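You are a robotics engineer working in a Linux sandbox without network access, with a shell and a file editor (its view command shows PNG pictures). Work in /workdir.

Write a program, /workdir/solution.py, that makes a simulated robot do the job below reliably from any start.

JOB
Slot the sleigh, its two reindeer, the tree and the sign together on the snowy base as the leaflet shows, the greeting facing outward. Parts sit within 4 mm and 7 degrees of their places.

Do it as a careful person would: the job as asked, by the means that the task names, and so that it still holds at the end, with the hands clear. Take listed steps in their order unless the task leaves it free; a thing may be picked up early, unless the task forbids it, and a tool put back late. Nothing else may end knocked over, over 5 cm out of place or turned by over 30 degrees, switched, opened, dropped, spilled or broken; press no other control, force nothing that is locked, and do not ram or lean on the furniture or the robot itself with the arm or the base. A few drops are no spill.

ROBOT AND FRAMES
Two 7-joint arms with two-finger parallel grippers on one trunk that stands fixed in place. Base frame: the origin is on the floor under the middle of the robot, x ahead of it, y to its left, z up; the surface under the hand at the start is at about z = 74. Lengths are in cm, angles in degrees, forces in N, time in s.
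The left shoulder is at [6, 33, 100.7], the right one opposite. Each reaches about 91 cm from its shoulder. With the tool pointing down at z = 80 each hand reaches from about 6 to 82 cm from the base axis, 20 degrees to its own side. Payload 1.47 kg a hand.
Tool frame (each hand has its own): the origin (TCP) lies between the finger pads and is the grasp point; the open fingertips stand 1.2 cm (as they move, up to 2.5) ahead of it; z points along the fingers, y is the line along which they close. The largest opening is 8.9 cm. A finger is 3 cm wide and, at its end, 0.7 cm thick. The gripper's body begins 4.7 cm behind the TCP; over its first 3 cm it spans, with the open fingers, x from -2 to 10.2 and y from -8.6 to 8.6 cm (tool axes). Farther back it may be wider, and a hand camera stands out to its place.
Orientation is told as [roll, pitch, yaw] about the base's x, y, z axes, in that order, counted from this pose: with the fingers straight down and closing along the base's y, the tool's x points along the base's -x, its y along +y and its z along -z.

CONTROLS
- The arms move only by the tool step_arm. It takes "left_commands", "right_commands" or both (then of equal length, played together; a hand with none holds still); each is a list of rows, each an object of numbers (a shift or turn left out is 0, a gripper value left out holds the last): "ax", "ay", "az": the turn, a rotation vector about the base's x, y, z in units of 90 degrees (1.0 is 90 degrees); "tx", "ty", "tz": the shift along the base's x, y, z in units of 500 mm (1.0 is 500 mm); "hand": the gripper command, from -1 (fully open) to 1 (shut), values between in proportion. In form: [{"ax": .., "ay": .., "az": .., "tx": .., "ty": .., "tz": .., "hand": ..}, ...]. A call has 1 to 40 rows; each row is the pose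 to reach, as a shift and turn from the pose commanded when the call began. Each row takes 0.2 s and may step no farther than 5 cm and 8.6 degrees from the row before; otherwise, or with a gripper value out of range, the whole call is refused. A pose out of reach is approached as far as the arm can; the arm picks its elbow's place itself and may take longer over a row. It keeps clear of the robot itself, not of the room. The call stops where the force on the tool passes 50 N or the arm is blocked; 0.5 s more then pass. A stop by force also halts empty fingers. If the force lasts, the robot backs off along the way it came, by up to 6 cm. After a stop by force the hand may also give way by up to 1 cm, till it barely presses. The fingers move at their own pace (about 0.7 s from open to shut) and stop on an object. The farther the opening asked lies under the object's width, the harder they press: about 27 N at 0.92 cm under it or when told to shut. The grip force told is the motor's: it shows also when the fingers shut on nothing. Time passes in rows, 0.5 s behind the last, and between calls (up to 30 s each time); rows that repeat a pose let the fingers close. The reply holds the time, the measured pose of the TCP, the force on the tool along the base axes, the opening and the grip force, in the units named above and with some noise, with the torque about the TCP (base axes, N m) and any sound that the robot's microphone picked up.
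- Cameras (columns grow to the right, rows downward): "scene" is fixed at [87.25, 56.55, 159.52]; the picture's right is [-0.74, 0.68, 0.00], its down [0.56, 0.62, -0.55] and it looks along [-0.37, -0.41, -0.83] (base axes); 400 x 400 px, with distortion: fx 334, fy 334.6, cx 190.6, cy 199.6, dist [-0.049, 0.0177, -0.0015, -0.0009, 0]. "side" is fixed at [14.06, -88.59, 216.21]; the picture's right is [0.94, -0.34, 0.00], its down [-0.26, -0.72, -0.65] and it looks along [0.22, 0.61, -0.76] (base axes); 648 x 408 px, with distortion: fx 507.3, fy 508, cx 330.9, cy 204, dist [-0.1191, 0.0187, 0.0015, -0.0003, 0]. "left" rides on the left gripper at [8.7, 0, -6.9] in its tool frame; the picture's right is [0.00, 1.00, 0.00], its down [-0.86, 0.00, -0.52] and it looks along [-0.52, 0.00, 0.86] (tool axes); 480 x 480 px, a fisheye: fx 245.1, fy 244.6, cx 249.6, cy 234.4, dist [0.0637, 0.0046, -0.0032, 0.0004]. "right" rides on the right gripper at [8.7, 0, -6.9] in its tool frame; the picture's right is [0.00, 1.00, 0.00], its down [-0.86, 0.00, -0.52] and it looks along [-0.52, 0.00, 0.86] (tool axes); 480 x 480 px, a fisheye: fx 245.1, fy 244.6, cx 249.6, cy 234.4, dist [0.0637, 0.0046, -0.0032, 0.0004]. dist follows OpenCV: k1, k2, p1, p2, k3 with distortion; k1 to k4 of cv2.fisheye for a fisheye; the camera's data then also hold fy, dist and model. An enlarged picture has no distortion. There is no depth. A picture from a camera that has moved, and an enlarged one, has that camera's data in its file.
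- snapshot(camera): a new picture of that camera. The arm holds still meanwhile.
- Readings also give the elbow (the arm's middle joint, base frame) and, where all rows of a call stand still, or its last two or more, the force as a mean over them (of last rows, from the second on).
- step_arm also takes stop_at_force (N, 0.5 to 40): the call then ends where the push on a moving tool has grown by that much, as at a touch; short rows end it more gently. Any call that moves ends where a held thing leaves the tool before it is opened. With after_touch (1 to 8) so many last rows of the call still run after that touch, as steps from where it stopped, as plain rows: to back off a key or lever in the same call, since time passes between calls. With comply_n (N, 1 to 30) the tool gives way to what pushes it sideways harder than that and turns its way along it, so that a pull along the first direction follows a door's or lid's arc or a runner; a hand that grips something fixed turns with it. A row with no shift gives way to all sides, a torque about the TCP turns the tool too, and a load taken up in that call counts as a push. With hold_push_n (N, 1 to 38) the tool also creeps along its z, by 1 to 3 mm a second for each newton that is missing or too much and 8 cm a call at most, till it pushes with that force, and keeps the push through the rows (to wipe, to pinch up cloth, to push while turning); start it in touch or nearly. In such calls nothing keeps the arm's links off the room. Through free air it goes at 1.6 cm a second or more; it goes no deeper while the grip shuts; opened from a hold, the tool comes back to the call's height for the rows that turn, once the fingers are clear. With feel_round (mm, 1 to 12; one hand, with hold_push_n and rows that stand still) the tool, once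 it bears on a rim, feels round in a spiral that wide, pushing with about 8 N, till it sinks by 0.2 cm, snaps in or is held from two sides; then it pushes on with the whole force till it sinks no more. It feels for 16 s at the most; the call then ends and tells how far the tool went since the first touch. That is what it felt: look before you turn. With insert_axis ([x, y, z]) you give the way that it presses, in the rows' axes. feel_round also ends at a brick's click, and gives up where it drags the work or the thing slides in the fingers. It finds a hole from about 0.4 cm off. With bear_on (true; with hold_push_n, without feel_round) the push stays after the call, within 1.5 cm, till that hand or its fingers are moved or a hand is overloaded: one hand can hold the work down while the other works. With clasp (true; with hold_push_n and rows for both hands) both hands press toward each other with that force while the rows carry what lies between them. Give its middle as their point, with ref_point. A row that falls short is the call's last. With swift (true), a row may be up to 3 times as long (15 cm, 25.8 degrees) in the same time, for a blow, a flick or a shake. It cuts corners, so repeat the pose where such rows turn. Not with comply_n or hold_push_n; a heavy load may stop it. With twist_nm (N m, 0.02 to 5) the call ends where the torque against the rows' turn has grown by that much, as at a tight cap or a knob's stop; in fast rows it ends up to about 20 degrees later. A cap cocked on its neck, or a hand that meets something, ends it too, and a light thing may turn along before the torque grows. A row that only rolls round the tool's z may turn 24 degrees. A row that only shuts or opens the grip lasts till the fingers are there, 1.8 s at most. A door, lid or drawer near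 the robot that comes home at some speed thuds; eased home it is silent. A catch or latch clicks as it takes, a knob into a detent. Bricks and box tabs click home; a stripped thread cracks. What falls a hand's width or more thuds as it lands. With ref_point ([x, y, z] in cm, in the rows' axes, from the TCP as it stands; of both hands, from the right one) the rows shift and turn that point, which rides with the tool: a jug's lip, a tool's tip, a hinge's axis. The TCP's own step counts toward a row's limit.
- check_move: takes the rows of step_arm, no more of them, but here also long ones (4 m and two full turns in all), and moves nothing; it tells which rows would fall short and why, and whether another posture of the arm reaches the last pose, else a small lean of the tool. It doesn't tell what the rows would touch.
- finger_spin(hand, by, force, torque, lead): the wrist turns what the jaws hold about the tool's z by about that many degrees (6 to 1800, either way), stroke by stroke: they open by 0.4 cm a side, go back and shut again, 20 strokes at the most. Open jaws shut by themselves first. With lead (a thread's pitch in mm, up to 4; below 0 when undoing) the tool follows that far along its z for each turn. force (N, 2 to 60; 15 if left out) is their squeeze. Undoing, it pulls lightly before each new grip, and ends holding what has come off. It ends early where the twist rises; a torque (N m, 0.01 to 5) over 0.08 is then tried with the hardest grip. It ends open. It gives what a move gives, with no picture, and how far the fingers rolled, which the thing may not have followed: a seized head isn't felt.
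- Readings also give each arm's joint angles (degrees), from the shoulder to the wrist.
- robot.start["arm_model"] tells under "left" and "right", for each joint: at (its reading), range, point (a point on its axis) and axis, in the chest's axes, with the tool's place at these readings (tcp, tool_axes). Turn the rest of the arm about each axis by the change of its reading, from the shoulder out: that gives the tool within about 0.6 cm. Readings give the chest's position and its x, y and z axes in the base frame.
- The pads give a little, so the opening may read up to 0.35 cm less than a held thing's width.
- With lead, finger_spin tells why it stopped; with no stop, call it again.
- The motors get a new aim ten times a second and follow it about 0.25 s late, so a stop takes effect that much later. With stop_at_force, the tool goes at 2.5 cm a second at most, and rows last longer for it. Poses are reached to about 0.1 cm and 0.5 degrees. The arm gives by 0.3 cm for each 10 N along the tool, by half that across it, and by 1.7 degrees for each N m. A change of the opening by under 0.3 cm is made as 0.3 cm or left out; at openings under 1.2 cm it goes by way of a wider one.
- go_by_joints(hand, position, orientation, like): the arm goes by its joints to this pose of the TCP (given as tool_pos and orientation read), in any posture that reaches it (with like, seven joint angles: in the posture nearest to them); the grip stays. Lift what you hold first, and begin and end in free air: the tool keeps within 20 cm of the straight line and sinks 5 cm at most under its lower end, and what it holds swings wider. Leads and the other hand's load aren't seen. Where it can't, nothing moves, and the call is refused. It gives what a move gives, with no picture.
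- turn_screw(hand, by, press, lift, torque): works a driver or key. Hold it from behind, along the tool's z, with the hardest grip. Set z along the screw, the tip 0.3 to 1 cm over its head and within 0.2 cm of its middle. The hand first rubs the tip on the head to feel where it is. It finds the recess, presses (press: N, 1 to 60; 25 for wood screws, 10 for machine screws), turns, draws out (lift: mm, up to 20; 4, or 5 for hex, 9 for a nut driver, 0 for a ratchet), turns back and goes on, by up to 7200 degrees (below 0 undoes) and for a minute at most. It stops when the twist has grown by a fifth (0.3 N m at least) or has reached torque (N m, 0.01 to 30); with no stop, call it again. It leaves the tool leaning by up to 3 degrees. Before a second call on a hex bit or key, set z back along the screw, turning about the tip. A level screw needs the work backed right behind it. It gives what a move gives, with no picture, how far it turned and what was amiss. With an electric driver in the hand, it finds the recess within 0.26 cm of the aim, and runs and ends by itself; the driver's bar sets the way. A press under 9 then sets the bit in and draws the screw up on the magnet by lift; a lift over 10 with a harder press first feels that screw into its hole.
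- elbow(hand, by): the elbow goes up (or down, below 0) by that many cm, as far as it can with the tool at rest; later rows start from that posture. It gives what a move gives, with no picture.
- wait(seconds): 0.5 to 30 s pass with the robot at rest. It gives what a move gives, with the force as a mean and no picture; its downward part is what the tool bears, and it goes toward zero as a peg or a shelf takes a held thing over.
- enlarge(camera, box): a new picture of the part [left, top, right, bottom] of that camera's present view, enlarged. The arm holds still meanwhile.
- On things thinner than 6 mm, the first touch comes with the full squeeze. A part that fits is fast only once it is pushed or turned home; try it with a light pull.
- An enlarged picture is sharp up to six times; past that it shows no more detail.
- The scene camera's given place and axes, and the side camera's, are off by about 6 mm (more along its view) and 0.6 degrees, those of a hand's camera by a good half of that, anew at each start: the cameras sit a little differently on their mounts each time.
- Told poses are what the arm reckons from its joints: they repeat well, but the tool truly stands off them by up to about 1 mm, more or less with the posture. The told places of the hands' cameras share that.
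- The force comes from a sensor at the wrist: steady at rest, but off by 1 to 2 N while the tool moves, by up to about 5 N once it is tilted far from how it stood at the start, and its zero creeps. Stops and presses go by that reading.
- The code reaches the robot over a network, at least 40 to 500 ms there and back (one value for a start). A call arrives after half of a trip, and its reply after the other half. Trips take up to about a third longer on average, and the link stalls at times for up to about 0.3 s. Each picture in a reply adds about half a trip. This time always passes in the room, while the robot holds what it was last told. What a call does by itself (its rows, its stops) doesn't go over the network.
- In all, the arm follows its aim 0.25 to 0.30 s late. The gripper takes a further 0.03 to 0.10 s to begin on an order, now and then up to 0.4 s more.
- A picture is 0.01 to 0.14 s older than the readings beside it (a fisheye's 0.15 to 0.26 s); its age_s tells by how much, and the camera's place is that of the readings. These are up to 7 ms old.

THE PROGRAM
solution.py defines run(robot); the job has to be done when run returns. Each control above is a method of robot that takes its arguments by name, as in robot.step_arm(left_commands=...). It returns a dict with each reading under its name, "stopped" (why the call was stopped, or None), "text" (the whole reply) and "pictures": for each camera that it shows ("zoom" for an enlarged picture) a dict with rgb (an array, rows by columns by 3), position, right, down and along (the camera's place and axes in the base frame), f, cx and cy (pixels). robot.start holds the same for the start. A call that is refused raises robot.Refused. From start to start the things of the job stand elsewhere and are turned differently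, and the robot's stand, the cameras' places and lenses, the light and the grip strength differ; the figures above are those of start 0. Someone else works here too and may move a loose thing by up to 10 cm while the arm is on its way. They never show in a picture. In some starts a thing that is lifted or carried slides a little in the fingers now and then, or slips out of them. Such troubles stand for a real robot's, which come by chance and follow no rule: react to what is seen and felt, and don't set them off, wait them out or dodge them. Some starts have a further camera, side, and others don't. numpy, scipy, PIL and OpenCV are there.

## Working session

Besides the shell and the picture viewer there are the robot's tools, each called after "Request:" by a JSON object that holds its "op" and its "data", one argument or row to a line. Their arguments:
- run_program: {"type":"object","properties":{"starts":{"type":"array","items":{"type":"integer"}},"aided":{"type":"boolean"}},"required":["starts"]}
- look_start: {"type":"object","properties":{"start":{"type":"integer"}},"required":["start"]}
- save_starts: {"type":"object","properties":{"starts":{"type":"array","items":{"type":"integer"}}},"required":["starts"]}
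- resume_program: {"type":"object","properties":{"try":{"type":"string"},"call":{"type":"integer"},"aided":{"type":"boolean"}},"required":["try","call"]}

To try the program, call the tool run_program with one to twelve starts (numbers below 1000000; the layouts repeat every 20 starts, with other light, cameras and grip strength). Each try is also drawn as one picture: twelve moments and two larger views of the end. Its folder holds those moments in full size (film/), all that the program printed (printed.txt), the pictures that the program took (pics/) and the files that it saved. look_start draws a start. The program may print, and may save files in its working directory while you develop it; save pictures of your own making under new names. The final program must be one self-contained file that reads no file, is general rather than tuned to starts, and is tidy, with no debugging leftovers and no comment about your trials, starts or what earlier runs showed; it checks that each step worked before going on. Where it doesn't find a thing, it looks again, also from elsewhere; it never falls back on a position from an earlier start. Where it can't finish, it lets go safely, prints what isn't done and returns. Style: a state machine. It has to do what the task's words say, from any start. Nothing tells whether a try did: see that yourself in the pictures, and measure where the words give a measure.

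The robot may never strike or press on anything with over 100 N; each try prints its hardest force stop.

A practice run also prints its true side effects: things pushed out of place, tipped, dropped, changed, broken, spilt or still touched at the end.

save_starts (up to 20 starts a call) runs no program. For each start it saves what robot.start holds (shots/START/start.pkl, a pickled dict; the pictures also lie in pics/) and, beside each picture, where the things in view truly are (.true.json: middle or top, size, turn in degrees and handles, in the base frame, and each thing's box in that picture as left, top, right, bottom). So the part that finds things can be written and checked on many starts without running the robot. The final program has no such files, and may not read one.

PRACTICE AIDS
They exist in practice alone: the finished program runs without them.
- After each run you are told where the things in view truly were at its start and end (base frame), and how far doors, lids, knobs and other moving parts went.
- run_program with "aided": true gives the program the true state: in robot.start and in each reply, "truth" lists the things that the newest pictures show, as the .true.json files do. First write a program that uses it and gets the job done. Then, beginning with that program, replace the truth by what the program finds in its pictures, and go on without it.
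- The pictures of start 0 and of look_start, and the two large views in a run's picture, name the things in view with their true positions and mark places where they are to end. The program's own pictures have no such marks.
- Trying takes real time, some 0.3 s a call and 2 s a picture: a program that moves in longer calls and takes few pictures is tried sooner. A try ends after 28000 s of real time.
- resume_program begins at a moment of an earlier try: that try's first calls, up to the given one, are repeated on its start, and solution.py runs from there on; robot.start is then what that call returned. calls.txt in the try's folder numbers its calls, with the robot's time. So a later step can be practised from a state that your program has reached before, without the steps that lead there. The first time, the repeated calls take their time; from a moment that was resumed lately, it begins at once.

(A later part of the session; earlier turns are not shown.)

```bash
cd /workdir; cat src/f_job.py
```

```text
# ------------------------------------------------------------------ the job

PATIENCE, RECOVERIES, FAILURES = 20, 7, 3
HOME_GAP = 0.08


def descent(T, height, aside=(0, 0), fade=1., gentle=()):
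    """Rows down to T from this height; they are short near the gentle heights, where a touch may come.

    They keep to one side of T by the given shift, which fades out below the given height.
    """
    poses = []
    while True:
        poses.append(flat(*np.multiply(aside, np.clip(height / fade, 0, 1)), height) @ T)
        if height <= 0:
            return poses[:1] + poses + [T, T]
        height = max(height - (.15 if any(-.3 < height - h < .45 for h in gentle) else .4), 0)


def beside(arm, T, distance):
    """The pose shifted along its closing line, toward the shoulder."""
    return shifted(T, T[:3, 1] * distance * np.sign(T[:3, 1] @ (arm.shoulder - T[:3, 3])))


def backed_off(T, distance):
    return T @ flat(0, 0, -distance)


def lower_onto(arm, T, top):
    """Goes over T and comes down on it, gently from where the fingertips pass this height, unless that is blocked."""
    height, way = max(top + arm.hang([T]) + 1 - T[2, 3], 1), way_out(T)
    above = shifted(T, way * height / way[2])
    over = at_height(above, max(arm.pose[2, 3], above[2, 3]))
    arm.must(arm.go(arm.line(arm.pose, over) + arm.line(over, above, pace=2.5)))
    while True:
        poses = descent(T, height, way[:2] * height / way[2], height)
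        stopped = arm.follow([arm.leaned(P, min(arm.slack(T) - .1, 1)) for P in poses], stop_at_force=5)
        left = arm.pose[2, 3] - T[2, 3]
        if left < (.15 if stopped else .4):
            return
        if left > height - .4:
            raise Trouble(stopped or 'the ' + arm.side + ' arm fell short')
        height = left


def touch_down(arm, T):
    """Goes on down from T until the fingertips touch."""
    arm.follow([raised(T, -depth) for depth in np.linspace(.05, .6, 12)], stop_at_force=2.5)


def withdraw(arm, opening):
    """Opens the fingers, draws them off, and steps aside for a look."""
    arm.held = None
    arm.grip(opening)
    start = arm.aim
    way = way_out(start)
    up = shifted(start, way * max(arm.clear_height(start) - start[2, 3], 2) / way[2])
    arm.must(arm.follow(arm.line(start, up, pace=2) + arm.line(up, at_height(beside(arm, up, 7), up[2, 3]))))


def set_free(arm):
    """Takes an empty hand that is down among things up out of them."""
    if arm.held is None and arm.pose[2, 3] < arm.clear_height(arm.pose) - 1:
        withdraw(arm, min(arm.rounded_width + 1.5, FULL_OPENING))


def closes_on(arm, width):
    """Closes the fingers firmly on this width. Returns whether they stopped on something there."""
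    arm.grip(max(width - 1.1, 0))
    return abs(arm.width - width + .05) < .13 if width == PLY else abs(arm.width - width + .15) < .5


def take_hold(rig, arm, slab, grasp):
    """Closes the fingers on the base's part or the rack's rails. Returns False if the slab is no longer there."""
    T = slab.pose @ grasp
    arm.other.park()
    arm.travel(at_height(beside(arm, T, 4.5), arm.clear_height(T)), opening_for(handle_width(slab)))
    if not sight(rig, arm, slab, apply(slab.pose, grasp[:3, 3] * [1, 1, 0])):
        find_again(rig, arm, slab)
        return False
    top = near(rig.obstacles(), T[:3, 3], 3)[:, 2].max(initial=slab.pose[2, 3] + RAIL_HEIGHT)
    lower_onto(arm, slab.pose @ grasp, top)
    if not closes_on(arm, handle_width(slab)):
        raise Trouble('the fingers found no hold on the ' + slab.name)
    return True


def drag(arm, slab, target):
    """Slides the base or a rack, which the hand holds, over the table to the target."""
    start, grasp = slab.pose, inv(slab.pose) @ arm.aim
    shift, turn = difference(target, start)
    path = between(start, target, int(np.linalg.norm(shift) / .45 + abs(turn[2]) / 1.5) + 2)
    try:
        arm.follow([T @ grasp for T in path + path[-1:]], stop_at_force=20)
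    finally:
        moved = arm.pose @ inv(grasp)
        slab.local = flat(*moved[:2, 3], start[2, 3], yaw_of(moved))
        slab.drawn += start[0, 3] - moved[0, 3]


def shift_rack(rig, rack, distance):
    """Slides a rack away from the robot by this distance, and finds where it then stands."""
    arm, _, grasp = plan_slide(rig, rack, flat(distance, 0) @ rack.pose)
    if take_hold(rig, arm, rack, grasp):
        drag(arm, rack, flat(distance, 0) @ rack.pose)
        withdraw(arm, opening_for(handle_width(rack)))
        if not sight(rig, arm, rack, apply(rack.pose, grasp[:3, 3] * [1, 1, 0])):
            find_again(rig, arm, rack)


class Job:
    """The state machine. Each state is a method that returns the next state, or None at the end."""

    def __init__(self, robot):
        self.rig = Rig(robot)
        self.todo, self.failed = list(self.rig.parts), []
        self.uncalibrated = list(self.rig.arms.values())
        self.visits = collections.Counter()
        self.part = self.plan = self.sighted = self.meeting = None
        self.lean, self.catches, self.inspections = (0, 0), 0, 0

    def run(self):
        state = self.stretch
        while state is not None:
            self.visits[state, self.part] += 1
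            patient = self.tries(state) <= (RECOVERIES if state == self.recover else PATIENCE)
            try:
                state = state() if patient else self.give_up()
            except Dropped as trouble:
                print('Trouble:', trouble)
                state = self.choose
            except Trouble as trouble:
                print('Trouble:', trouble)
                state = self.recover
        left = self.failed + self.todo
        print('Not done: ' + ', '.join(part.name for part in left) if left else 'All parts are in place.')

    @property
    def arm(self):
        return self.plan.arm

    @property
    def holder(self):
        return next((arm for arm in self.rig.arms.values() if arm.held is not None), None)

    @property
    def seated(self):
        """The tool's pose when the held part is home."""
        return self.rig.base.pose @ self.plan.goal @ inv(self.part.local)

    def tries(self, state):
        return self.visits[state, self.part]

    def places(self):
        """The points over the base that are still to be reached, each with its arm; the next one comes first."""
        arms = {part: self.rig.arms[part.rack.side] for part in [self.part] + self.todo}
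        arms[self.part] = self.arm.other if self.plan.goal is None else self.arm
        return [(arm, apply(part.goal, part.top) + (part.travel + 1) * UP) for part, arm in arms.items()]

    def base_is_far(self):
        """Whether sliding the base helps: for all places once it has a first part to hold it by, later at need."""
        base, places, plan = self.rig.base, self.places(), self.plan
        mounted = len(self.rig.parts) - len(self.todo + self.failed)
        if mounted == 0 or self.tries(self.draw_base) >= 3:
            return False
        if mounted > 1 and plan.goal is not None:
            if plan.arm.slack(raised(base.pose @ plan.goal @ plan.grasp, self.part.travel + 1)) > 1:
                return False
        urgent = places if mounted == 1 else places[:1]
        excess = overreach(base.pose, urgent)
        return excess > 1 and overreach(base_target(self.rig, places), urgent) + 1 < excess

    def rack_excess(self):
        """By how much the rack that bears the next part stands too far off."""
        part, rack = self.part, self.part.parent
        if rack not in self.rig.racks.values() or self.tries(self.draw_rack) > 3:
            return 0
        point = apply(part.local, part.top - 2 * UP) if part.shelved else apply(part.local, part.middle) + 2 * UP
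        return overreach(rack.pose, [(self.rig.arms[rack.side], point)])

    def redo(self, parts):
        """Puts parts that have left their places back at the head of the list."""
        for part in parts:
            part.lose()
        self.todo = [part for part in parts if part not in self.todo] + self.todo

    def post_watcher(self, swing=0):
        seated = self.rig.base.pose @ self.plan.goal @ self.plan.grasp @ flat(0, 0, 0, swing)
        watch(self.arm.other, seated[:3, 3], seated[:3, 1])

    # -- getting ready

    def stretch(self):
        """Brings both arms into an easy posture."""
        for arm in self.rig.arms.values():
            arm.unwind()
        return self.choose

    def choose(self):
        """Decides what comes next; parts are taken in the leaflet's order."""
        if any(slab.local is None for slab in self.rig.slabs):
            return self.survey
        if self.uncalibrated:
            return self.calibrate
        ready = [part for part in self.todo if not set(part.mates) & set(self.todo + self.failed)]
        if not ready:
            self.part = None
            return self.inspect if self.inspections < 3 else self.restore
        self.part = part = ready[0]
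        if not part.shelved and self.sighted is not part:
            return self.seek
        if self.rack_excess() > .5:
            return self.draw_rack
        self.plan = plan_direct(self.rig, part) or plan_relay(self.rig, part)
        if self.plan is None or len(part.missed) > 2 + 2 * self.tries(self.tow):
            return self.tow
        return self.draw_base if self.base_is_far() else self.approach

    def survey(self):
        """Finds the base and both racks, and the table's near edge."""
        rig, views = self.rig, []
        for lookout in LOOKOUTS:
            for arm in rig.arms.values():
                arm.travel(arm.on_own_side(*lookout))
            views += [arm.snapshot() for arm in rig.arms.values()]
            missing = [slab for slab in rig.slabs if slab.local is None and not search(rig, slab, views[-2:])]
            if not missing:
                rig.edge = table_edge(TableMap(views, TABLE_Z, xs=(10, 45))) or rig.edge
                rig.far = rig.base.far_end
                return self.choose
        raise Trouble('the ' + missing[0].name + ' is not to be seen')

    def calibrate(self):
        """Finds how one hand's camera sits on its mount."""
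        arm = self.uncalibrated[-1]
        if calibrate(self.rig, arm):
            self.uncalibrated.pop()
        else:
            find_again(self.rig, arm, self.rig.base)
        return self.choose

    def draw_base(self):
        """Slides the base to where the arms reach the places on it, by a part that is then checked like a new one."""
        rig, base = self.rig, self.rig.base
        target, self.sighted = base_target(rig, self.places()), None
        arm, part, grasp = plan_slide(rig, base, target)
        if not take_hold(rig, arm, base, grasp):
            return self.choose
        self.part, self.plan = part, Plan(arm, PLY, inv(part.local) @ grasp, part.goal)
        self.todo.insert(0, part)
        self.lean, self.catches = (0, 0), 0
        arm.take(part, self.plan.grasp)
        drag(arm, base, target)
        self.post_watcher()
        return self.gauge if sight(rig, arm, base, apply(base.pose, part.goal[:3, 3])) else self.lift

    def draw_rack(self):
        """Slides a rack nearer until the arm reaches the next part."""
        self.sighted = None
        shift_rack(self.rig, self.part.parent, -self.rack_excess() - .5)
        return self.choose

    # -- slotting one part in

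    def approach(self):
        """Goes over the part and finds just where it stands in its rack."""
        rig, arm, part = self.rig, self.arm, self.part
        pick = part.pose @ self.plan.grasp
        arm.travel(at_height(beside(arm, pick, 4.5), arm.clear_height(pick)), opening_for(self.plan.width))
        if not part.shelved:
            return self.grip
        if self.plan.goal is not None:
            self.post_watcher()
        view = sight(rig, arm, part.rack, part.centre)
        if view is None:
            find_again(rig, arm, part.rack)
            return self.choose
        if fit([view], [part], rig.scene, slider(part, (0, 1)), (.5, .1), (1.5, 0)).share() > .55:
            return self.grip
        part.lose()
        return self.choose

    def grip(self):
        """Takes the part and lifts it off."""
        rig, arm, part, self.sighted = self.rig, self.arm, self.part, None
        pick, shelved, part.shelved = part.pose @ self.plan.grasp, part.shelved, False
        around = apply(part.pose, part.rim) if shelved else near(rig.obstacles(), pick[:3, 3], 12)
        part.missed.append(self.plan.grasp)
        lower_onto(arm, pick, around[:, 2].max())
        if self.plan.width != PLY and headroom(rig, pick, self.plan.width) < .1:
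            touch_down(arm, pick)
        if not closes_on(arm, self.plan.width):
            raise Trouble('the fingers did not close on the ' + part.name)
        slotted = part.is_slotted(rig.base)
        arm.take(part, self.plan.grasp)
        if slotted and self.plan.goal is not None:
            self.plan = self.plan._replace(goal=min(part.goals, key=lambda goal: abs(rig.base.pose @ goal - part.pose).sum()))
            self.post_watcher()
            return self.insert
        arm.must(arm.move(shifted(pick, 1.5 * way_out(pick)), pace=.5))
        if self.plan.width == PLY:
            part.missed.pop()
        return self.carry

    def carry(self):
        """Brings the part over its place; finds just where that is, and how the part sits between the pads."""
        rig, arm, part = self.rig, self.arm, self.part
        if self.plan.goal is None:
            return self.meet
        T = self.seated
        if arm.slack(raised(T, part.travel)) < -2:
            return self.put_down
        arm.travel(at_height(T, max(arm.clear_height(T), T[2, 3] + part.travel + 2)))
        self.post_watcher()
        if not sight(rig, arm, rig.base, apply(rig.base.pose, self.plan.goal[:3, 3])):
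            find_again(rig, arm, rig.base)
            return self.carry
        view = side_view(rig, arm.other, part.centre - 4 * UP, 190)
        if view is not None:
            fit_slip(rig, arm, view)
        if not can_place(rig, part, self.plan.width, inv(part.local), self.plan.goal, 0):
            self.plan = self.plan._replace(goal=None)
            return self.meet
        return self.read if part.name == 'sign' else self.aim

    def read(self):
        """Looks whether the greeting on the held sign faces outward, and has it turned round if not."""
        rig, arm, sign = self.rig, self.arm, self.part
        for swing in (0, 35, -35):
            self.post_watcher(swing)
            view = side_view(rig, arm.other, sign.centre - 3 * UP)
            facing = greeting_side(rig, view, sign) if view is not None and fit_slip(rig, arm, view) is not None else 0
            if facing:
                break
        if facing >= 0:
            self.post_watcher()
            return self.aim
        sign.local = sign.local @ flat(0, 0, 0, 180)
        if abs(arm.roll_at(self.seated)) > 155:
            self.plan = self.plan._replace(goal=None)
        return self.carry

    def aim(self):
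        """Lowers the part to just above its slots and looks once more, also at how its mates lean."""
        rig, arm, part, goal = self.rig, self.arm, self.part, self.plan.goal
        hover = raised(self.seated, part.travel + 1)
        arm.must(arm.follow(arm.line(arm.pose, hover, pace=2) + [hover]))
        focus = apply(rig.base.pose, goal[:3, 3])
        view = arm.look(focus)
        if not refit(rig, rig.base, [view], focus) and self.tries(self.aim) % 3:
            return self.carry
        side, leans = side_view(rig, arm.other, part.centre), []
        if side is not None:
            fit_slip(rig, arm, side)
        axes, priors = ((0, 1, 5), (.15, .15, 2)) if part.name == 'seat' else ((1, 3, 5), (.1, .3, .3))
        fit([view], [part], rig.scene, slider(part, axes, part.middle), priors)
        for mate in part.mates:
            mate.local, joint = mate.goal, raised(goal, part.depth)[:3, 3]
            match = fit([view] + [side] * (side is not None), [mate], rig.scene, slider(mate, (0, 3), (0, 0, .45)),
                        (.1 if mate.mates else .02, 1.5), (0, 2.5))
            leans.append(apply(mate.local @ inv(mate.goal), joint) - joint)
            mate.local = mate.goal
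            if match.count() > 60 and match.share() < .25:
                self.redo([mate])
                return self.put_down
        self.lean, self.catches = (rig.base.pose[:3, :3] @ np.mean(leans or [0 * UP], 0))[:2], 0
        return self.insert

    def insert(self):
        """Slides the part down until it is home or catches."""
        T, part = raised(self.seated, HOME_GAP), self.part
        way = descent(T, self.arm.pose[2, 3] - T[2, 3], self.lean, part.depth, (part.travel + .1, part.depth + .1, .1))
        self.arm.follow(way, stop_at_force=6)
        return self.gauge

    def gauge(self):
        """Looks from the side whether the part is home, or has given way between the pads."""
        view = side_view(self.rig, self.arm.other, self.part.centre)
        slip = fit_slip(self.rig, self.arm, view) if view is not None else None
        shift, angle = self.part.misfit(self.rig.base)
        if abs(shift[:2]).max() > .7:
            return self.lift
        if shift[2] < .25 and angle < 3:
            return self.release
        return self.insert if slip is not None and slip > .25 else self.feel

    def feel(self):
        """Feels round for the slot where the part has caught; where that does not help, it aims anew."""
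        arm, base, start = self.arm, self.rig.base, self.arm.pose
        self.catches += 1
        if self.catches > 3:
            return self.lift
        arm.step([{}] * 2, hold_push_n=9, feel_round=3 if self.catches < 3 else 5, insert_axis=[0, 0, -1])
        shift = (arm.pose - start)[:3, 3]
        if shift[2] < -.2:
            base.local = flat(*shift[:2]) @ base.local
        return self.insert

    def lift(self):
        """Draws a part that will not go home out again, to aim anew or, after that, to take it afresh."""
        arm = self.arm
        height = self.seated[2, 3] + self.part.travel + 2
        arm.must(arm.move(at_height(arm.aim, max(height, arm.aim[2, 3])), pace=.6))
        return self.carry if self.tries(self.lift) % 3 else self.put_down

    def release(self):
        """Lets go and draws the hand clear."""
        self.part.goal = self.plan.goal
        self.part.attach(self.rig.base, self.part.goal)
        withdraw(self.arm, opening_for(self.plan.width))
        return self.check

    def check(self):
        """Looks from above and from the side whether the part sits in its place."""
        rig, part = self.rig, self.part
        views = [sight(rig, self.arm, rig.base, part.centre), side_view(rig, self.arm.other, part.centre)]
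        views = [view for view in views if view is not None]
        if sits_right(rig, part, views):
            self.todo.remove(part)
        else:
            part.lose()
        self.redo(knocked_off(rig, views))
        return self.choose

    # -- passing a part from hand to hand

    def meet(self):
        """Brings the held part to where the other hand can take it by a grasp that fits."""
        rig, giver, part = self.rig, self.arm, self.part
        giver.other.park()
        giver.travel(at_height(giver.pose, giver.clear_height(giver.pose)))
        fit_load(rig, giver, [giver.look(part.centre, 380)])
        meeting = plan_meeting(rig, giver, part, inv(part.local), self.plan.width)
        if meeting is None:
            return self.put_down
        _, self.meeting, T = meeting
        giver.travel(T @ inv(part.local))
        lookout = beside(giver.other, backed_off(T @ self.meeting.grasp, 13), 12 if self.plan.width == PLY else 0)
        giver.other.travel(lookout, opening_for(self.meeting.width) + .8)
        return self.hand_over

    def hand_over(self):
        """The other hand looks, closes in and takes the part; then the first lets go."""
        rig, giver, part, plan = self.rig, self.arm, self.part, self.meeting
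        taker, pinched = plan.arm, self.plan.width == PLY
        views = [giver.look(part.centre, 380), taker.look(part.centre, 260)]
        if not (fit_load(rig, giver, views) or pinched):
            return self.back_away
        ways = [backed_off(part.pose @ plan.grasp, distance) for distance in (12, 7)]
        taker.must(taker.follow(taker.line(taker.pose, ways[0], pace=2) + taker.line(*ways, pace=2) + ways[1:]))
        known = fit_load(rig, giver, views + [taker.look(part.centre, 260)]) or pinched
        if not (known and hands_clear(inv(part.local), self.plan.width, plan.grasp, plan.width, .1)):
            return self.back_away
        T = part.pose @ plan.grasp
        way = [backed_off(T, distance) for distance in np.r_[7, np.linspace(7, 0, 15), 0]]
        if taker.follow(way, stop_at_force=4):
            return self.back_away
        giver.held = None
        if not closes_on(taker, plan.width):
            giver.held = part
            return self.back_away
        opening, self.plan = opening_for(self.plan.width), plan
        taker.take(part, plan.grasp)
        giver.grip(opening)
        giver.must(giver.move(backed_off(giver.aim, 12), pace=1.5))
        giver.park()
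        return self.carry

    def back_away(self):
        """Takes the other hand off a part that it could not take."""
        taker = self.arm.other
        taker.grip(opening_for(self.meeting.width) + .8)
        taker.must(taker.move(backed_off(self.part.pose @ self.meeting.grasp, 15), pace=1.5))
        return self.meet if self.tries(self.back_away) % 2 else self.put_down

    # -- when something has gone wrong

    def recover(self):
        """Frees the hands and brings them into an easy posture; a held part stays held."""
        for arm in sorted(self.rig.arms.values(), key=lambda arm: arm.held is not None):
            set_free(arm)
            arm.unwind()
        if self.holder is None:
            return self.choose
        return self.carry if self.holder.held in self.todo else self.put_down

    def seek(self):
        """Looks for a part that is not where it ought to be: where it last was, then farther and farther off."""
        rig, part = self.rig, self.part
        part.lose()
        last = apply(part.last_pose, part.middle)
        spots = [last] + [last + [x, y, 0] for x, y in ((-13, 0), (0, 13), (0, -13), (9, 0))]
        for spot in spots + sorted((slab.pose[:3, 3] for slab in rig.slabs), key=lambda spot: np.linalg.norm(spot - last)):
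            views = look_round(rig, spot)
            self.redo(knocked_off(rig, views))
            if locate(rig, part, views, spot):
                if part.is_home(rig.base):
                    part.attach(rig.base, part.goal)
                    self.todo.remove(part)
                well_seen = np.linalg.norm((part.centre - spot)[:2]) < 10 or np.linalg.norm(part.centre - last) < 1
                self.sighted = part if well_seen else None
                return self.choose
        return self.give_up

    def tow(self):
        """Draws a part that no hand can take, under the shut fingertips, to where there is more room."""
        rig, part, self.sighted = self.rig, self.part, None
        loose = not part.shelved and not part.is_slotted(rig.base)
        plan = plan_tow(rig, part) if loose and self.tries(self.tow) % 4 else None
        if plan is None:
            return self.postpone
        arm, T, shift = plan
        arm.other.park()
        arm.travel(at_height(T, arm.clear_height(T)), 0)
        lower_onto(arm, T, near(rig.obstacles(), T[:3, 3], 12)[:, 2].max())
        stages = int(np.linalg.norm(shift) / 2) + 1
        for stage in range(stages):
            start = arm.pose
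            way = [start] * (1 if stage else 6) + arm.line(start, shifted(start, shift / stages), pace=.4)
            if arm.follow(way, hold_push_n=6, stop_at_force=18) or headroom(rig, arm.pose, 0) < PLY / 3:
                break
        part.attach(None, shifted(part.pose, (arm.pose - T)[:3, 3] * [1, 1, 0]))
        arm.must(arm.move(raised(arm.pose, 1.5), pace=1))
        return self.choose

    def postpone(self):
        """Leaves a part that no hand can get at until the others have made room."""
        if self.tries(self.postpone) > 2:
            return self.give_up
        self.todo.remove(self.part)
        self.todo.append(self.part)
        return self.choose

    def put_down(self):
        """Lays the held part on a free spot of the table."""
        rig, arm = self.rig, self.holder
        part, spot = arm.held, free_spot(rig, arm)
        arm.other.park()
        T = tool_at(spot, yaw_and_tilt(arm.pose)[0])
        T = raised(T, arm.hang([T]) - .5)
        arm.travel(raised(T, 4))
        arm.follow(descent(T, 4), stop_at_force=3)
        part.lose()
        withdraw(arm, opening_for(min(arm.width, 7.8)))
        return self.choose

    def give_up(self):
        """Leaves the present part undone and goes on with the others, or ends."""
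        if self.part in self.todo:
            self.todo.remove(self.part)
            self.failed.append(self.part)
            self.visits.clear()
            if len(self.failed) < FAILURES:
                return self.recover
        return None if self.tries(self.finish) > 1 else self.finish

    # -- ending

    def inspect(self):
        """Looks the whole scene over from both sides; parts that are off go back on the list."""
        rig, views = self.rig, []
        for arm in rig.arms.values():
            for end in (-9, 9):
                focus = apply(rig.base.pose, (end, 0, 3))
                hover_over(arm, focus, 90 * np.sign(end), 34, 25)
                if not views and not sight(rig, arm, rig.base, focus):
                    find_again(rig, arm, rig.base)
                    return self.inspect
                views.append(side_view(rig, arm, focus, 260))
            arm.park()
        views = [view for view in views if view is not None]
        off = [part for part in rig.parts if part not in self.todo + self.failed and not sits_right(rig, part, views, True)]
        self.redo(off)
        self.inspections += 1 if off else 3
        return self.choose

    def restore(self):
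        """Slides the racks back to where they stood."""
        for rack in self.rig.racks.values():
            if rack.drawn > 2:
                shift_rack(self.rig, rack, rack.drawn)
                return self.restore
        return self.finish

    def finish(self):
        """Lets go of whatever is held and parks the arms."""
        self.part = None
        self.failed, self.todo = self.failed + self.todo, []
        for arm in self.rig.arms.values():
            set_free(arm)
        if self.holder is not None:
            self.put_down()
        for arm in self.rig.arms.values():
            arm.park()
        return None


def run(robot):
    Job(robot).run()
```

```bash
cd /workdir; cat src/d_plan.py
```

```text
# ------------------------------------------------------------------ grasps

# grasp is the tool's pose in the part's frame; goal is None where the other hand has to take the part over.
Plan = collections.namedtuple('Plan', 'arm width grasp goal')
MOST_TILT = 50


def opening_for(width):
    return round(float(width) + 1, 1)


def as_table(found):
    """Grasps given as (merit, width, pose of the fingertips), as three arrays with the tool either way round."""
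    rows = [(merit, width, tip @ flat(0, 0, -tip_lead(width), yaw)) for merit, width, tip in found for yaw in (0, 180)]
    return tuple(np.array(column) for column in zip(*rows))


def pinches(solid, xs, ys, angles):
    """Grasps by the faces of a plate, with the fingertips at these places in its plane and turned by these angles.

    Each comes as its merit, the share of the plate that the pads cover, and the pose of the fingertips.
    """
    pad = np.array(list(itertools.product(np.linspace(-1.4, 1.4, 15), [0], -np.linspace(.1, 3.7, 19))))
    whole = solid.covers(solid.grid(.2)[:, :2]).sum()
    for x, y, angle in itertools.product(xs, ys, angles):
        tip = flat(x, y, 0, angle) @ UPRIGHT
        touching = apply(tip, pad)[:, :2]
        touching = touching[solid.covers(touching)]
        if len(touching) >= 20:
            middle = touching.mean(0)
            radius = np.linalg.norm(touching - middle, axis=1).mean()
            yield radius * min(len(touching) / 80, 1) ** .5 - .1 * abs(middle[0]) - .05 * abs(x), len(touching) / whole, tip


def spans_across(solid):
    """Where pads hold a plate by its edges without turning it: merit, width, pose, and whether both edges are straight."""
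    outline = np.vstack([np.linspace(a, b, int(np.linalg.norm(b - a) / .05) + 2)
                         for a, b in zip(solid.loops[0], np.roll(solid.loops[0], 1, 0))])
    inside = solid.grid(.1)[:, :2]
    middle = inside[solid.covers(inside)].mean(0)
    for angle in range(0, 180, 3):
        across = flat(*middle, 0, angle)
        x, y = ((outline - middle) @ across[:2, :2]).T
        for place in .35 * np.arange(np.ceil(x.min() / .35), x.max() / .35):
            aside = abs(x - place)
            low, high = y[aside < 1.5].min(), y[aside < 1.5].max()
            one, two = (x[(aside < 1.15) & touching] - place for touching in (y < low + .05, y > high - .05))
            if not (len(one) and len(two) and 1.2 < high - low < 7.85):
                continue
            lever = min(one.max() - two.min(), two.max() - one.min())
            slope = max(y[aside < 1.9].max() - high, low - y[aside < 1.9].min()) / .4
            if lever > -.04 * (high - low) and slope < .3:
                off_middle = max(one.min(), two.min(), -one.max(), -two.max(), 0)
                merit = .35 * min(lever, 2) - 2 * slope - .3 * off_middle - .1 * abs(place) - .04 * (high - low - 2)
                straight = all(np.histogram(side, 4, (-.6, .6))[0].all() for side in (one, two))
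                yield merit, high - low, across @ flat(place, (low + high) / 2), straight


def edge_grasps(solid):
    """Grasps across a plate by its edges, from either face; on straight edges also with a corner of the pads."""
    for merit, width, span, straight in spans_across(solid):
        for face, pitch, depth in itertools.product((0, 180), (0, -20, 20, -35, 35) if straight else (0,), (.2, .45)):
            corner = flat(np.sign(pitch) * (PAD_WIDTH / 2 - .3), 0, -.3 * abs(np.tan(np.radians(pitch))))
            tip = span @ pose(turn=(0, face, 0)) @ flat(0, 0, depth) @ pose(turn=(0, pitch, 0)) @ corner
            yield merit + .6 * depth - .01 * abs(pitch), width, tip


@functools.lru_cache(maxsize=None)
def fitting_grasps(kind):
    """The grasps from above in which a part can be slotted in, as merits, widths and poses."""
    if kind == 'seat':
        return as_table([(1 + depth - .02 * abs(tilt), 5.6, pose((0, 0, -depth + .027 * abs(tilt)), (tilt, 0, 0))
                          @ flat(0, 0, 0, 90) @ DOWN) for depth in (.5, .2) for tilt in (0, -15, 15)])
    solid = Solid(OUTLINES[kind], 0, PLY, 'brown', 'burnt')
    heights = np.arange(max(1, solid.hi[1] - {'wall': 7.2, 'leg': 2.9}.get(kind, 3.8)), solid.hi[1], .1)
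    return as_table([(merit - .015 * abs(angle), PLY, UPRIGHT @ tip) for angle in (0, -15, 15, -28, 28)
                     for merit, _, tip in pinches(solid, np.arange(-2.4, 2.5, .3), heights, [angle])])


@functools.lru_cache(maxsize=None)
def fetching_grasps(kind):
    """All the grasps in which a part that lies anyhow can be picked up, as merits, widths and poses."""
    solid = Solid(OUTLINES[kind], -PLY / 2, PLY / 2, 'brown', 'burnt')
    xs, ys = (np.arange(solid.lo[k], solid.hi[k], .7) for k in (0, 1))
    frame = np.eye(4) if kind == 'seat' else UPRIGHT
    found = [(min(merit, .6) + .6 - covered, PLY, tip) for merit, covered, tip in pinches(solid, xs, ys, range(0, 360, 20))]
    return as_table([(merit, width, frame @ tip) for merit, width, tip in [*found, *edge_grasps(solid)]])


# ------------------------------------------------------------------ planning


def clearance(T, width, points):
    """The least distance from the gripper, at pose T, to these points; the pads may come nearest."""
    middles, halves = hand_extents(round(float(width), 1))
    points = apply(inv(T), points)
    points = points[(abs(points - [3, 0, -10]) < [9, 9.5, 13.5]).all(1)]
    if not len(points):
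        return 10.
    gaps = (abs(points[:, None] - middles) - halves).max(2).min(0)
    gaps[2:] -= .1
    return gaps.min()


def headroom(rig, T, width):
    """The least height of the gripper over the table, the base and the racks."""
    points = apply(T, hand_points(round(float(width), 1)))
    points = points[points[:, 2] < TABLE_Z + 3]
    return (points[:, 2] - rig.ground(points, .15)).min() if len(points) else 1.


def way_out(T):
    """The most upward direction in which the pads slide off what lies between them."""
    return unit(UP - T[2, 1] * T[:3, 1])


def has_room(rig, T, width, points, margin=.19):
    """Whether the open hand comes down to T past these points and can close to this width there."""
    opening, lowest = opening_for(width), margin - .07 if width == PLY else -.08
    return (all(clearance(shifted(T, way_out(T) * back), opening, points) >= margin for back in (0, .8, 2, 4, 7))
            and min(headroom(rig, T, opening), headroom(rig, T, width)) >= lowest)


def near(points, spot, radius):
    return points[np.linalg.norm(points[:, :2] - spot[:2], axis=1) < radius]


def can_place(rig, part, width, grasp, goal, margin=.19):
    T = rig.base.pose @ goal @ grasp
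    return has_room(rig, T, width, near(rig.obstacles(part), T[:3, 3], 16), margin)


def placing_strain(rig, arm, part, grasps, goal):
    hovers = raised(rig.base.pose @ goal @ grasps, part.travel + 1)
    return arm.strain(hovers) + np.minimum(2 * np.maximum(1.2 - arm.slack(hovers), 0), 2)


def picking_strain(arm, part, grasps):
    """A cost for picking the part up in each of these grasps: infinite where the arm cannot, high where it has missed."""
    picks = part.pose @ grasps
    able = (tilt_of(picks) < MOST_TILT) & ((arm.slack(picks) > .5) | part.shelved)
    costs = (arm.strain(raised(picks, 1)) + np.maximum(tilt_of(picks) - 30, 0) / 50
             + arm.rig.overhang(picks, part.far_end) / 2)
    for missed in part.missed:
        alike = (abs(grasps[:, :3, 1] @ missed[:3, 1]) > .95) & (grasps[:, :3, 2] @ missed[:3, 2] > .9)
        costs += alike * np.maximum(.6 - .2 * np.linalg.norm((grasps - missed)[:, :3, 3], axis=1), 0)
    return np.where(able, costs, np.inf)


def best_first(worths, least):
    """The (key, index, worth) of all entries over the least worth in this dict of arrays, from the best down."""
    entries = [(key, k, worth[k]) for key, worth in worths.items() for k in np.flatnonzero(worth > least)]
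    return sorted(entries, key=lambda entry: -entry[2])


def plan_direct(rig, part):
    """The best plan in which one hand picks the part up and slots it in, or None."""
    merits, widths, grasps = fitting_grasps(part.name)
    points, worths = near(rig.obstacles(), part.centre, 24), {}
    for arm in [rig.arms[part.rack.side]] if part.shelved else rig.arms.values():
        for which, goal in enumerate(part.goals):
            rolling = abs(arm.roll_at(part.pose @ grasps) - arm.roll_at(rig.base.pose @ goal @ grasps)) / 2000
            worths[arm, which] = (merits - rolling - picking_strain(arm, part, grasps)
                                  - placing_strain(rig, arm, part, grasps, goal))
    for (arm, which), k, _ in best_first(worths, -30):
        goal = part.goals[which]
        if has_room(rig, part.pose @ grasps[k], widths[k], points) and can_place(rig, part, widths[k], grasps[k], goal):
            return Plan(arm, widths[k], grasps[k], goal)
    return None


def hands_clear(one, one_width, two, two_width, margin=.4):
    """Whether two hands, at these poses, keep apart while they open and close on these widths."""
    return all(clearance(T, opening_for(width), apply(other, hand_points(round(float(gap), 1)))) > margin
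               for T, width, other, other_width in ((one, one_width, two, two_width), (two, two_width, one, one_width))
               for gap in (other_width, opening_for(other_width)))


def meeting_place(rig, giver, part, held, grasp):
    """The cost and the pose of the part at which two hands, in these grasps, best meet in the air."""
    down = unit(held[:3, 2] + grasp[:3, 2] + .001 * grasp[:3, 0])
    left = unit(grasp[:3, 2] - held[:3, 2]) * giver.sign
    level = np.eye(4)
    level[:3, :3] = [np.cross(down, left), left, -down]
    level[:3, :3] = Rotation.from_matrix(level[:3, :3]).as_matrix()
    level = level @ pose(-part.middle)
    points = np.vstack([part.rim, apply(held, hand_points(FULL_OPENING)), apply(grasp, hand_points(FULL_OPENING))])
    between = (rig.base.pose[1, 3] + rig.racks[giver.side].pose[1, 3]) / 2
    top, options, costs = max(rig.obstacles(part)[:, 2].max(), TABLE_Z + 8), [], []
    for roll, pitch, yaw in itertools.product((0, -20, 20), (0, -25, 25), (0, -25, 25, -50, 50)):
        T = flat(0, 0, 0, yaw) @ pose(turn=(roll, pitch, 0)) @ level
        height = top + 3 - apply(T, points)[:, 2].min()
        for x, y in itertools.product((42, 50), (0, 8, 16, 24)):
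            options.append(flat(x, between - giver.sign * y, height) @ T)
            costs.append((abs(roll) + abs(pitch) + abs(yaw) + y) / 150)
    options, costs = np.array(options), np.array(costs)
    for arm, T in ((giver, options @ held), (giver.other, options @ grasp)):
        costs += arm.strain(T) + np.maximum(6 - arm.slack(T), 0) / 2 + np.maximum(tilt_of(T) - 65, 0) / 25
    return costs.min(), options[costs.argmin()]


def plan_meeting(rig, giver, part, held, width):
    """How the other hand takes over a part in this grasp: the worth, its plan and the part's pose; or None."""
    taker, best, tried = giver.other, None, 0
    merits, widths, grasps = (column[::1 + 2 * (len(column) // 1200)] for column in fitting_grasps(part.name))
    worths = {which: merits - placing_strain(rig, taker, part, grasps, goal) for which, goal in enumerate(part.goals)}
    for which, k, worth in best_first(worths, -8):
        if tried == 12 or (best is not None and worth < best[0] + .2):
            break
        plan = Plan(taker, widths[k], grasps[k], part.goals[which])
        if (hands_clear(held, width, plan.grasp, plan.width) and can_place(rig, part, *plan[1:])
                and clearance(plan.grasp, opening_for(plan.width), part.surface) > .19):
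            cost, T = meeting_place(rig, giver, part, held, plan.grasp)
            tried += 1
            if cost < 4 and (best is None or worth - cost > best[0]):
                best = (worth - cost, plan, T)
    return best


def ways_to_fetch(rig, part, least=-3, most=None):
    """The worths and plans, all unlike and from the best down, by which a hand can pick the part up anyhow."""
    merits, widths, grasps = fetching_grasps(part.name)
    points, found = near(rig.obstacles(), part.centre, 24), []
    worths = {arm: merits - picking_strain(arm, part, grasps) for arm in rig.arms.values()}
    for arm, k, worth in best_first(worths, least)[:most]:
        if any(arm is plan.arm and abs(grasps[k] - plan.grasp)[:3].max() < .45 for plan in found):
            continue
        if has_room(rig, part.pose @ grasps[k], widths[k], points):
            found.append(Plan(arm, widths[k], grasps[k], None))
            yield worth, found[-1]


def plan_relay(rig, part):
    """The best plan to pick the part up anyhow, if possible so that the other hand can take it over; or None."""
    if part.name == 'seat' and part.pose[2, 2] > 0:
        part.local = part.local @ OVER
    options = []
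    for worth, plan in itertools.islice(ways_to_fetch(rig, part), 24):
        if sum(total > 1.5 * worth for total, _ in options) > 1:
            break
        meeting = plan_meeting(rig, plan.arm, part, plan.grasp, plan.width)
        options.append((1.5 * worth + (-5 if meeting is None else meeting[0]), plan))
    return max(options, key=lambda option: option[0])[1] if options else None


def roominess(rig, arm, part, spots):
    """How much room the part has round each of these spots of the table, and how easily the arm reaches it there."""
    taken = np.vstack([apply(body.pose, body.rim[::2]) for body in rig.scene if body is not part])
    gaps = cKDTree(taken[:, :2]).query(spots[:, :2])[0]
    slack = arm.slack(np.array([tool_at((x, y, TABLE_Z + 4), 0) for x, y, _ in spots]))
    awkward = np.maximum(abs(slack - 22) - 16, 0) + np.maximum(rig.edge + 14 - spots[:, 0], 0) / 2
    return np.minimum(gaps, 11) * (rig.ground(spots) == TABLE_Z) - awkward - abs(slack - 22) / 50


def free_spot(rig, arm):
    """The point of the table, between the racks, where the arm best lays down what it holds."""
    ys = [rack.pose[1, 3] for rack in rig.racks.values()]
    spots = np.array(list(itertools.product(np.arange(rig.edge + 9, 62, 2), np.arange(min(ys), max(ys), 2), [TABLE_Z])))
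    return spots[roominess(rig, arm, arm.held, spots).argmax()]


# ------------------------------------------------------------------ towing a part into the open


def resting(rig, part, T):
    """The pose in which a part that lies about flat at T rests on what is under it."""
    points, normal = apply(T, part.surface), T[:3, :3] @ part.normal
    under = points[(points - apply(T, part.middle)) @ normal * normal[2] < 0]
    rows = np.c_[under[:, :2] - under[:, :2].mean(0), np.ones(len(under))]
    plane = linprog([0, 0, 1], -rows, -rig.ground(under, -.15), bounds=(None, None)).x
    if abs(normal[2]) < .8 or plane is None:
        return T
    turn = np.degrees(np.cross(normal * np.sign(normal[2]), unit(np.r_[-plane[:2], 1])))
    return pose(np.r_[under[:, :2].mean(0), plane[2]], turn) @ pose(-under.mean(0)) @ T


def towing_poses(rig, part):
    """The costs, arms and poses, from the best down, at which the shut fingertips bear on the part alone."""
    points, others = apply(part.pose, part.surface), near(rig.obstacles(part), part.centre, 24)
    face, options = apply(part.pose, Stencil(part).face), []
    sides = [flat(0, 0, 0, heading)[:3, 0] for heading in range(0, 360, 60)]
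    off_middle = np.linalg.norm(face - face.mean(0), axis=1)
    spots = {off_middle.argmin()} | {(face @ side - .4 * off_middle).argmax() for side in sides}
    for arm, yaw, lean in itertools.product(rig.arms.values(), range(0, 360, 20), [0 * UP] + sides):
        T = arm.leaned(tool_at(part.centre + 4 * UP, yaw + yaw_of(part.rack.pose), 18 * lean[:2]), 2)
        tips = apply(T, hand_points(0))
        for k in spots:
            hold = shifted(T, face[k] - tips[tips[:, 2] < tips[:, 2].min() + .1].mean(0))
            cost = arm.strain(hold) + tilt_of(hold) / 15 + off_middle[k] / 5 + rig.overhang(hold, part.far_end)
            options.append((cost, arm, hold))
    for cost, arm, T in sorted(options, key=lambda option: option[0]):
        if cost > 5:
            return
        while clearance(T, 0, points) < -.01:
            T = raised(T, .1)
        if has_room(rig, T, 0, others, .3) and headroom(rig, T, 0) > .1:
            yield cost, arm, T


def free_run(rig, part, T, way):
    """How far the shut fingers, from T, can tow the part this way before either meets something."""
    others, points = near(rig.obstacles(part), part.centre, 40), apply(part.pose, part.surface[::2])
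    tree = cKDTree(np.vstack([others, [0, 0, 0]]))
    gap, slope = min(tree.query(points)[0].min() - .05, .3), np.linalg.norm(part.pose[:2, :3] @ part.normal)
    step = max((rig.ground(points) - points[:, 2]).max(), 0) + .15 + min(slope, .45)
    for run in np.arange(.5, 14, .5):
        hand, moved = shifted(T, run * way), points + run * way
        if (clearance(hand, 0, others) < .3 or headroom(rig, hand, 0) < .1 or moved[:, 0].max() > max(rig.far, part.far_end)
                or tree.query(moved)[0].min() < gap or (rig.ground(moved) - moved[:, 2]).max() > step):
            break
    return run - .5


def prospects(rig, part, T):
    """How well the part could be picked up if it came to rest about at T."""
    parent, local = part.parent, part.local
    part.attach(None, resting(rig, part, T))
    worths = [worth + 1.5 for worth, _ in itertools.islice(ways_to_fetch(rig, part, -1.5, 120), 3)]
    room_there = max(roominess(rig, arm, part, part.centre[None])[0] for arm in rig.arms.values())
    part.attach(parent, local)
    return sum(worths) + room_there / 3


def plan_tow(rig, part):
    """The arm, its starting pose and its shift, by which the part is best towed to where it can be taken; or None."""
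    holds, options = [], []
    for hold in towing_poses(rig, part):
        if all(abs(hold[2] - other[2])[:3].max() > .6 for other in holds):
            holds.append(hold)
        if len(holds) == 4:
            break
    ys = [rack.pose[1, 3] for rack in rig.racks.values()]
    for heading in range(0, 360, 15) if holds else ():
        way = flat(0, 0, 0, heading + yaw_of(part.rack.pose))[:3, 0]
        run, cost, arm, T = max(((free_run(rig, part, hold[2], way), *hold) for hold in holds),
                                key=lambda tow: tow[0] - 2 * tow[1])
        for length in {min(run, length) for length in (3, 6, 9, 13) if run > 1.5}:
            x, y, _ = part.centre + length * way
            if x > rig.edge + 7 and (min(ys) < y < max(ys) or abs(y) < abs(part.centre[1]) + 1):
                worth = prospects(rig, part, shifted(part.pose, length * way)) - length / 10 - cost / 2
                options.append((worth, arm, T, length * way))
    return max(options, key=lambda option: option[0])[1:] if options else None


# ------------------------------------------------------------------ sliding things into reach


def overreach(slab_pose, places):
    """By how much the farthest of these points of a slab, each given with its arm, is out of easy reach."""
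    return max(2 - min(arm.slack(tool_at(apply(slab_pose, point), 0)) for arm, point in places), 0)


def between(start, end, count):
    """Flat poses from start to end, evenly spaced."""
    shift, turn = difference(end, start)
    return [pose(start[:3, 3] + a * shift, (0, 0, yaw_of(start) + a * turn[2])) for a in np.linspace(0, 1, count)]


def room(rig, slab, T):
    """The gaps from the base or a rack, at pose T, to the other two, to loose parts and to the table's near edge."""
    corners = oblong(0, 0, *slab.size[:2])
    rim = np.vstack([np.linspace(a, b, 40) for a, b in zip(corners, np.roll(corners, 1, 0))])
    rim = apply(T, np.c_[rim, np.zeros(len(rim))])
    pairs = [(other.pose, other.size, rim) for other in rig.slabs if other is not slab]
    pairs += [(T, slab.size, apply(part.pose, part.rim)) for part in rig.group(None)[1:] if part.local is not None]
    gaps = [(abs(apply(inv(P), points)[:, :2]) - np.array(size[:2]) / 2).max(1).min() for P, size, points in pairs]
    return np.r_[gaps, rim[:, 0].min() - rig.edge]


def way_is_free(rig, slab, target):
    least = np.minimum(room(rig, slab, slab.pose) - .1, 2)
    return all((room(rig, slab, T) >= least).all() for T in between(slab.pose, target, 9)[::-1])


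def base_target(rig, places):
    """The nearest pose to which the base can slide so that these places are within easy reach."""
    start, options = rig.base.pose, []
    for x, y, yaw in itertools.product(np.arange(-18, 3, 1.5), np.arange(-12, 13, 1.5), range(-28, 29, 7)):
        T = flat(x, y) @ start @ flat(0, 0, 0, yaw)
        options.append((8 * overreach(flat(.8, 0) @ T, places) + np.hypot(x, y) + .35 * abs(yaw), T))
    return next(T for _, T in sorted(options, key=lambda option: option[0]) if way_is_free(rig, rig.base, T))


def handle_width(slab):
    return PLY if slab.name == 'base' else 2 * RAIL_SPAN


def handles(rig, slab):
    """Grasps to slide a rack by its rails or the base by a part, as (that body, tool in the slab's frame)."""
    if slab is not rig.base:
        return [(slab, flat(x, y, tip_lead(2 * RAIL_SPAN) + .15, yaw) @ DOWN)
                for x, y, yaw in itertools.product(np.arange(-6, 6.1, .5), RACK_ROWS[slab.side], (0, 180))]
    firm = [part for part in rig.group(slab)[1:] if part.name != 'seat' and part.misfit(slab)[1] < 1]
    return [(part, part.local @ grasp) for part in firm
            for merit, _, grasp in zip(*fitting_grasps(part.name)) if merit > .5 and tilt_of(grasp) < 1]


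def plan_slide(rig, slab, target):
    """The arm, the body and the grasp, low and near the middle, by which to slide the base or a rack to the target."""
    found, worths, opening = handles(rig, slab), {}, opening_for(handle_width(slab))
    grasps = np.array([grasp for _, grasp in found]).reshape(-1, 4, 4)
    levers = np.linalg.norm(grasps[:, :3, 3] @ slab.pose[:3, :3].T * [.3, 1, 1.5], axis=1)
    for arm in rig.arms.values():
        ends = np.array([slab.pose @ grasps, target @ grasps])
        costs = levers + (5 * arm.strain(ends) + 4 * np.maximum(2 - arm.slack(ends), 0) - arm.slack(ends) / 20).sum(0)
        worths[arm] = np.where((np.ptp(arm.roll_at(ends), axis=0) < 150) & (arm.slack(ends[0]) > 0), -costs, -np.inf)
    points = near(rig.obstacles(), slab.pose[:3, 3], 35)
    for arm, k, _ in best_first(worths, -np.inf):
        T = slab.pose @ grasps[k]
        if (all(clearance(raised(T, up), opening, points) >= .25 for up in (0, .8, 2, 4, 7))
                and headroom(rig, T, opening) > .1):
            return (arm, *found[k])
    raise Trouble('no room to take hold of the ' + slab.name)
```

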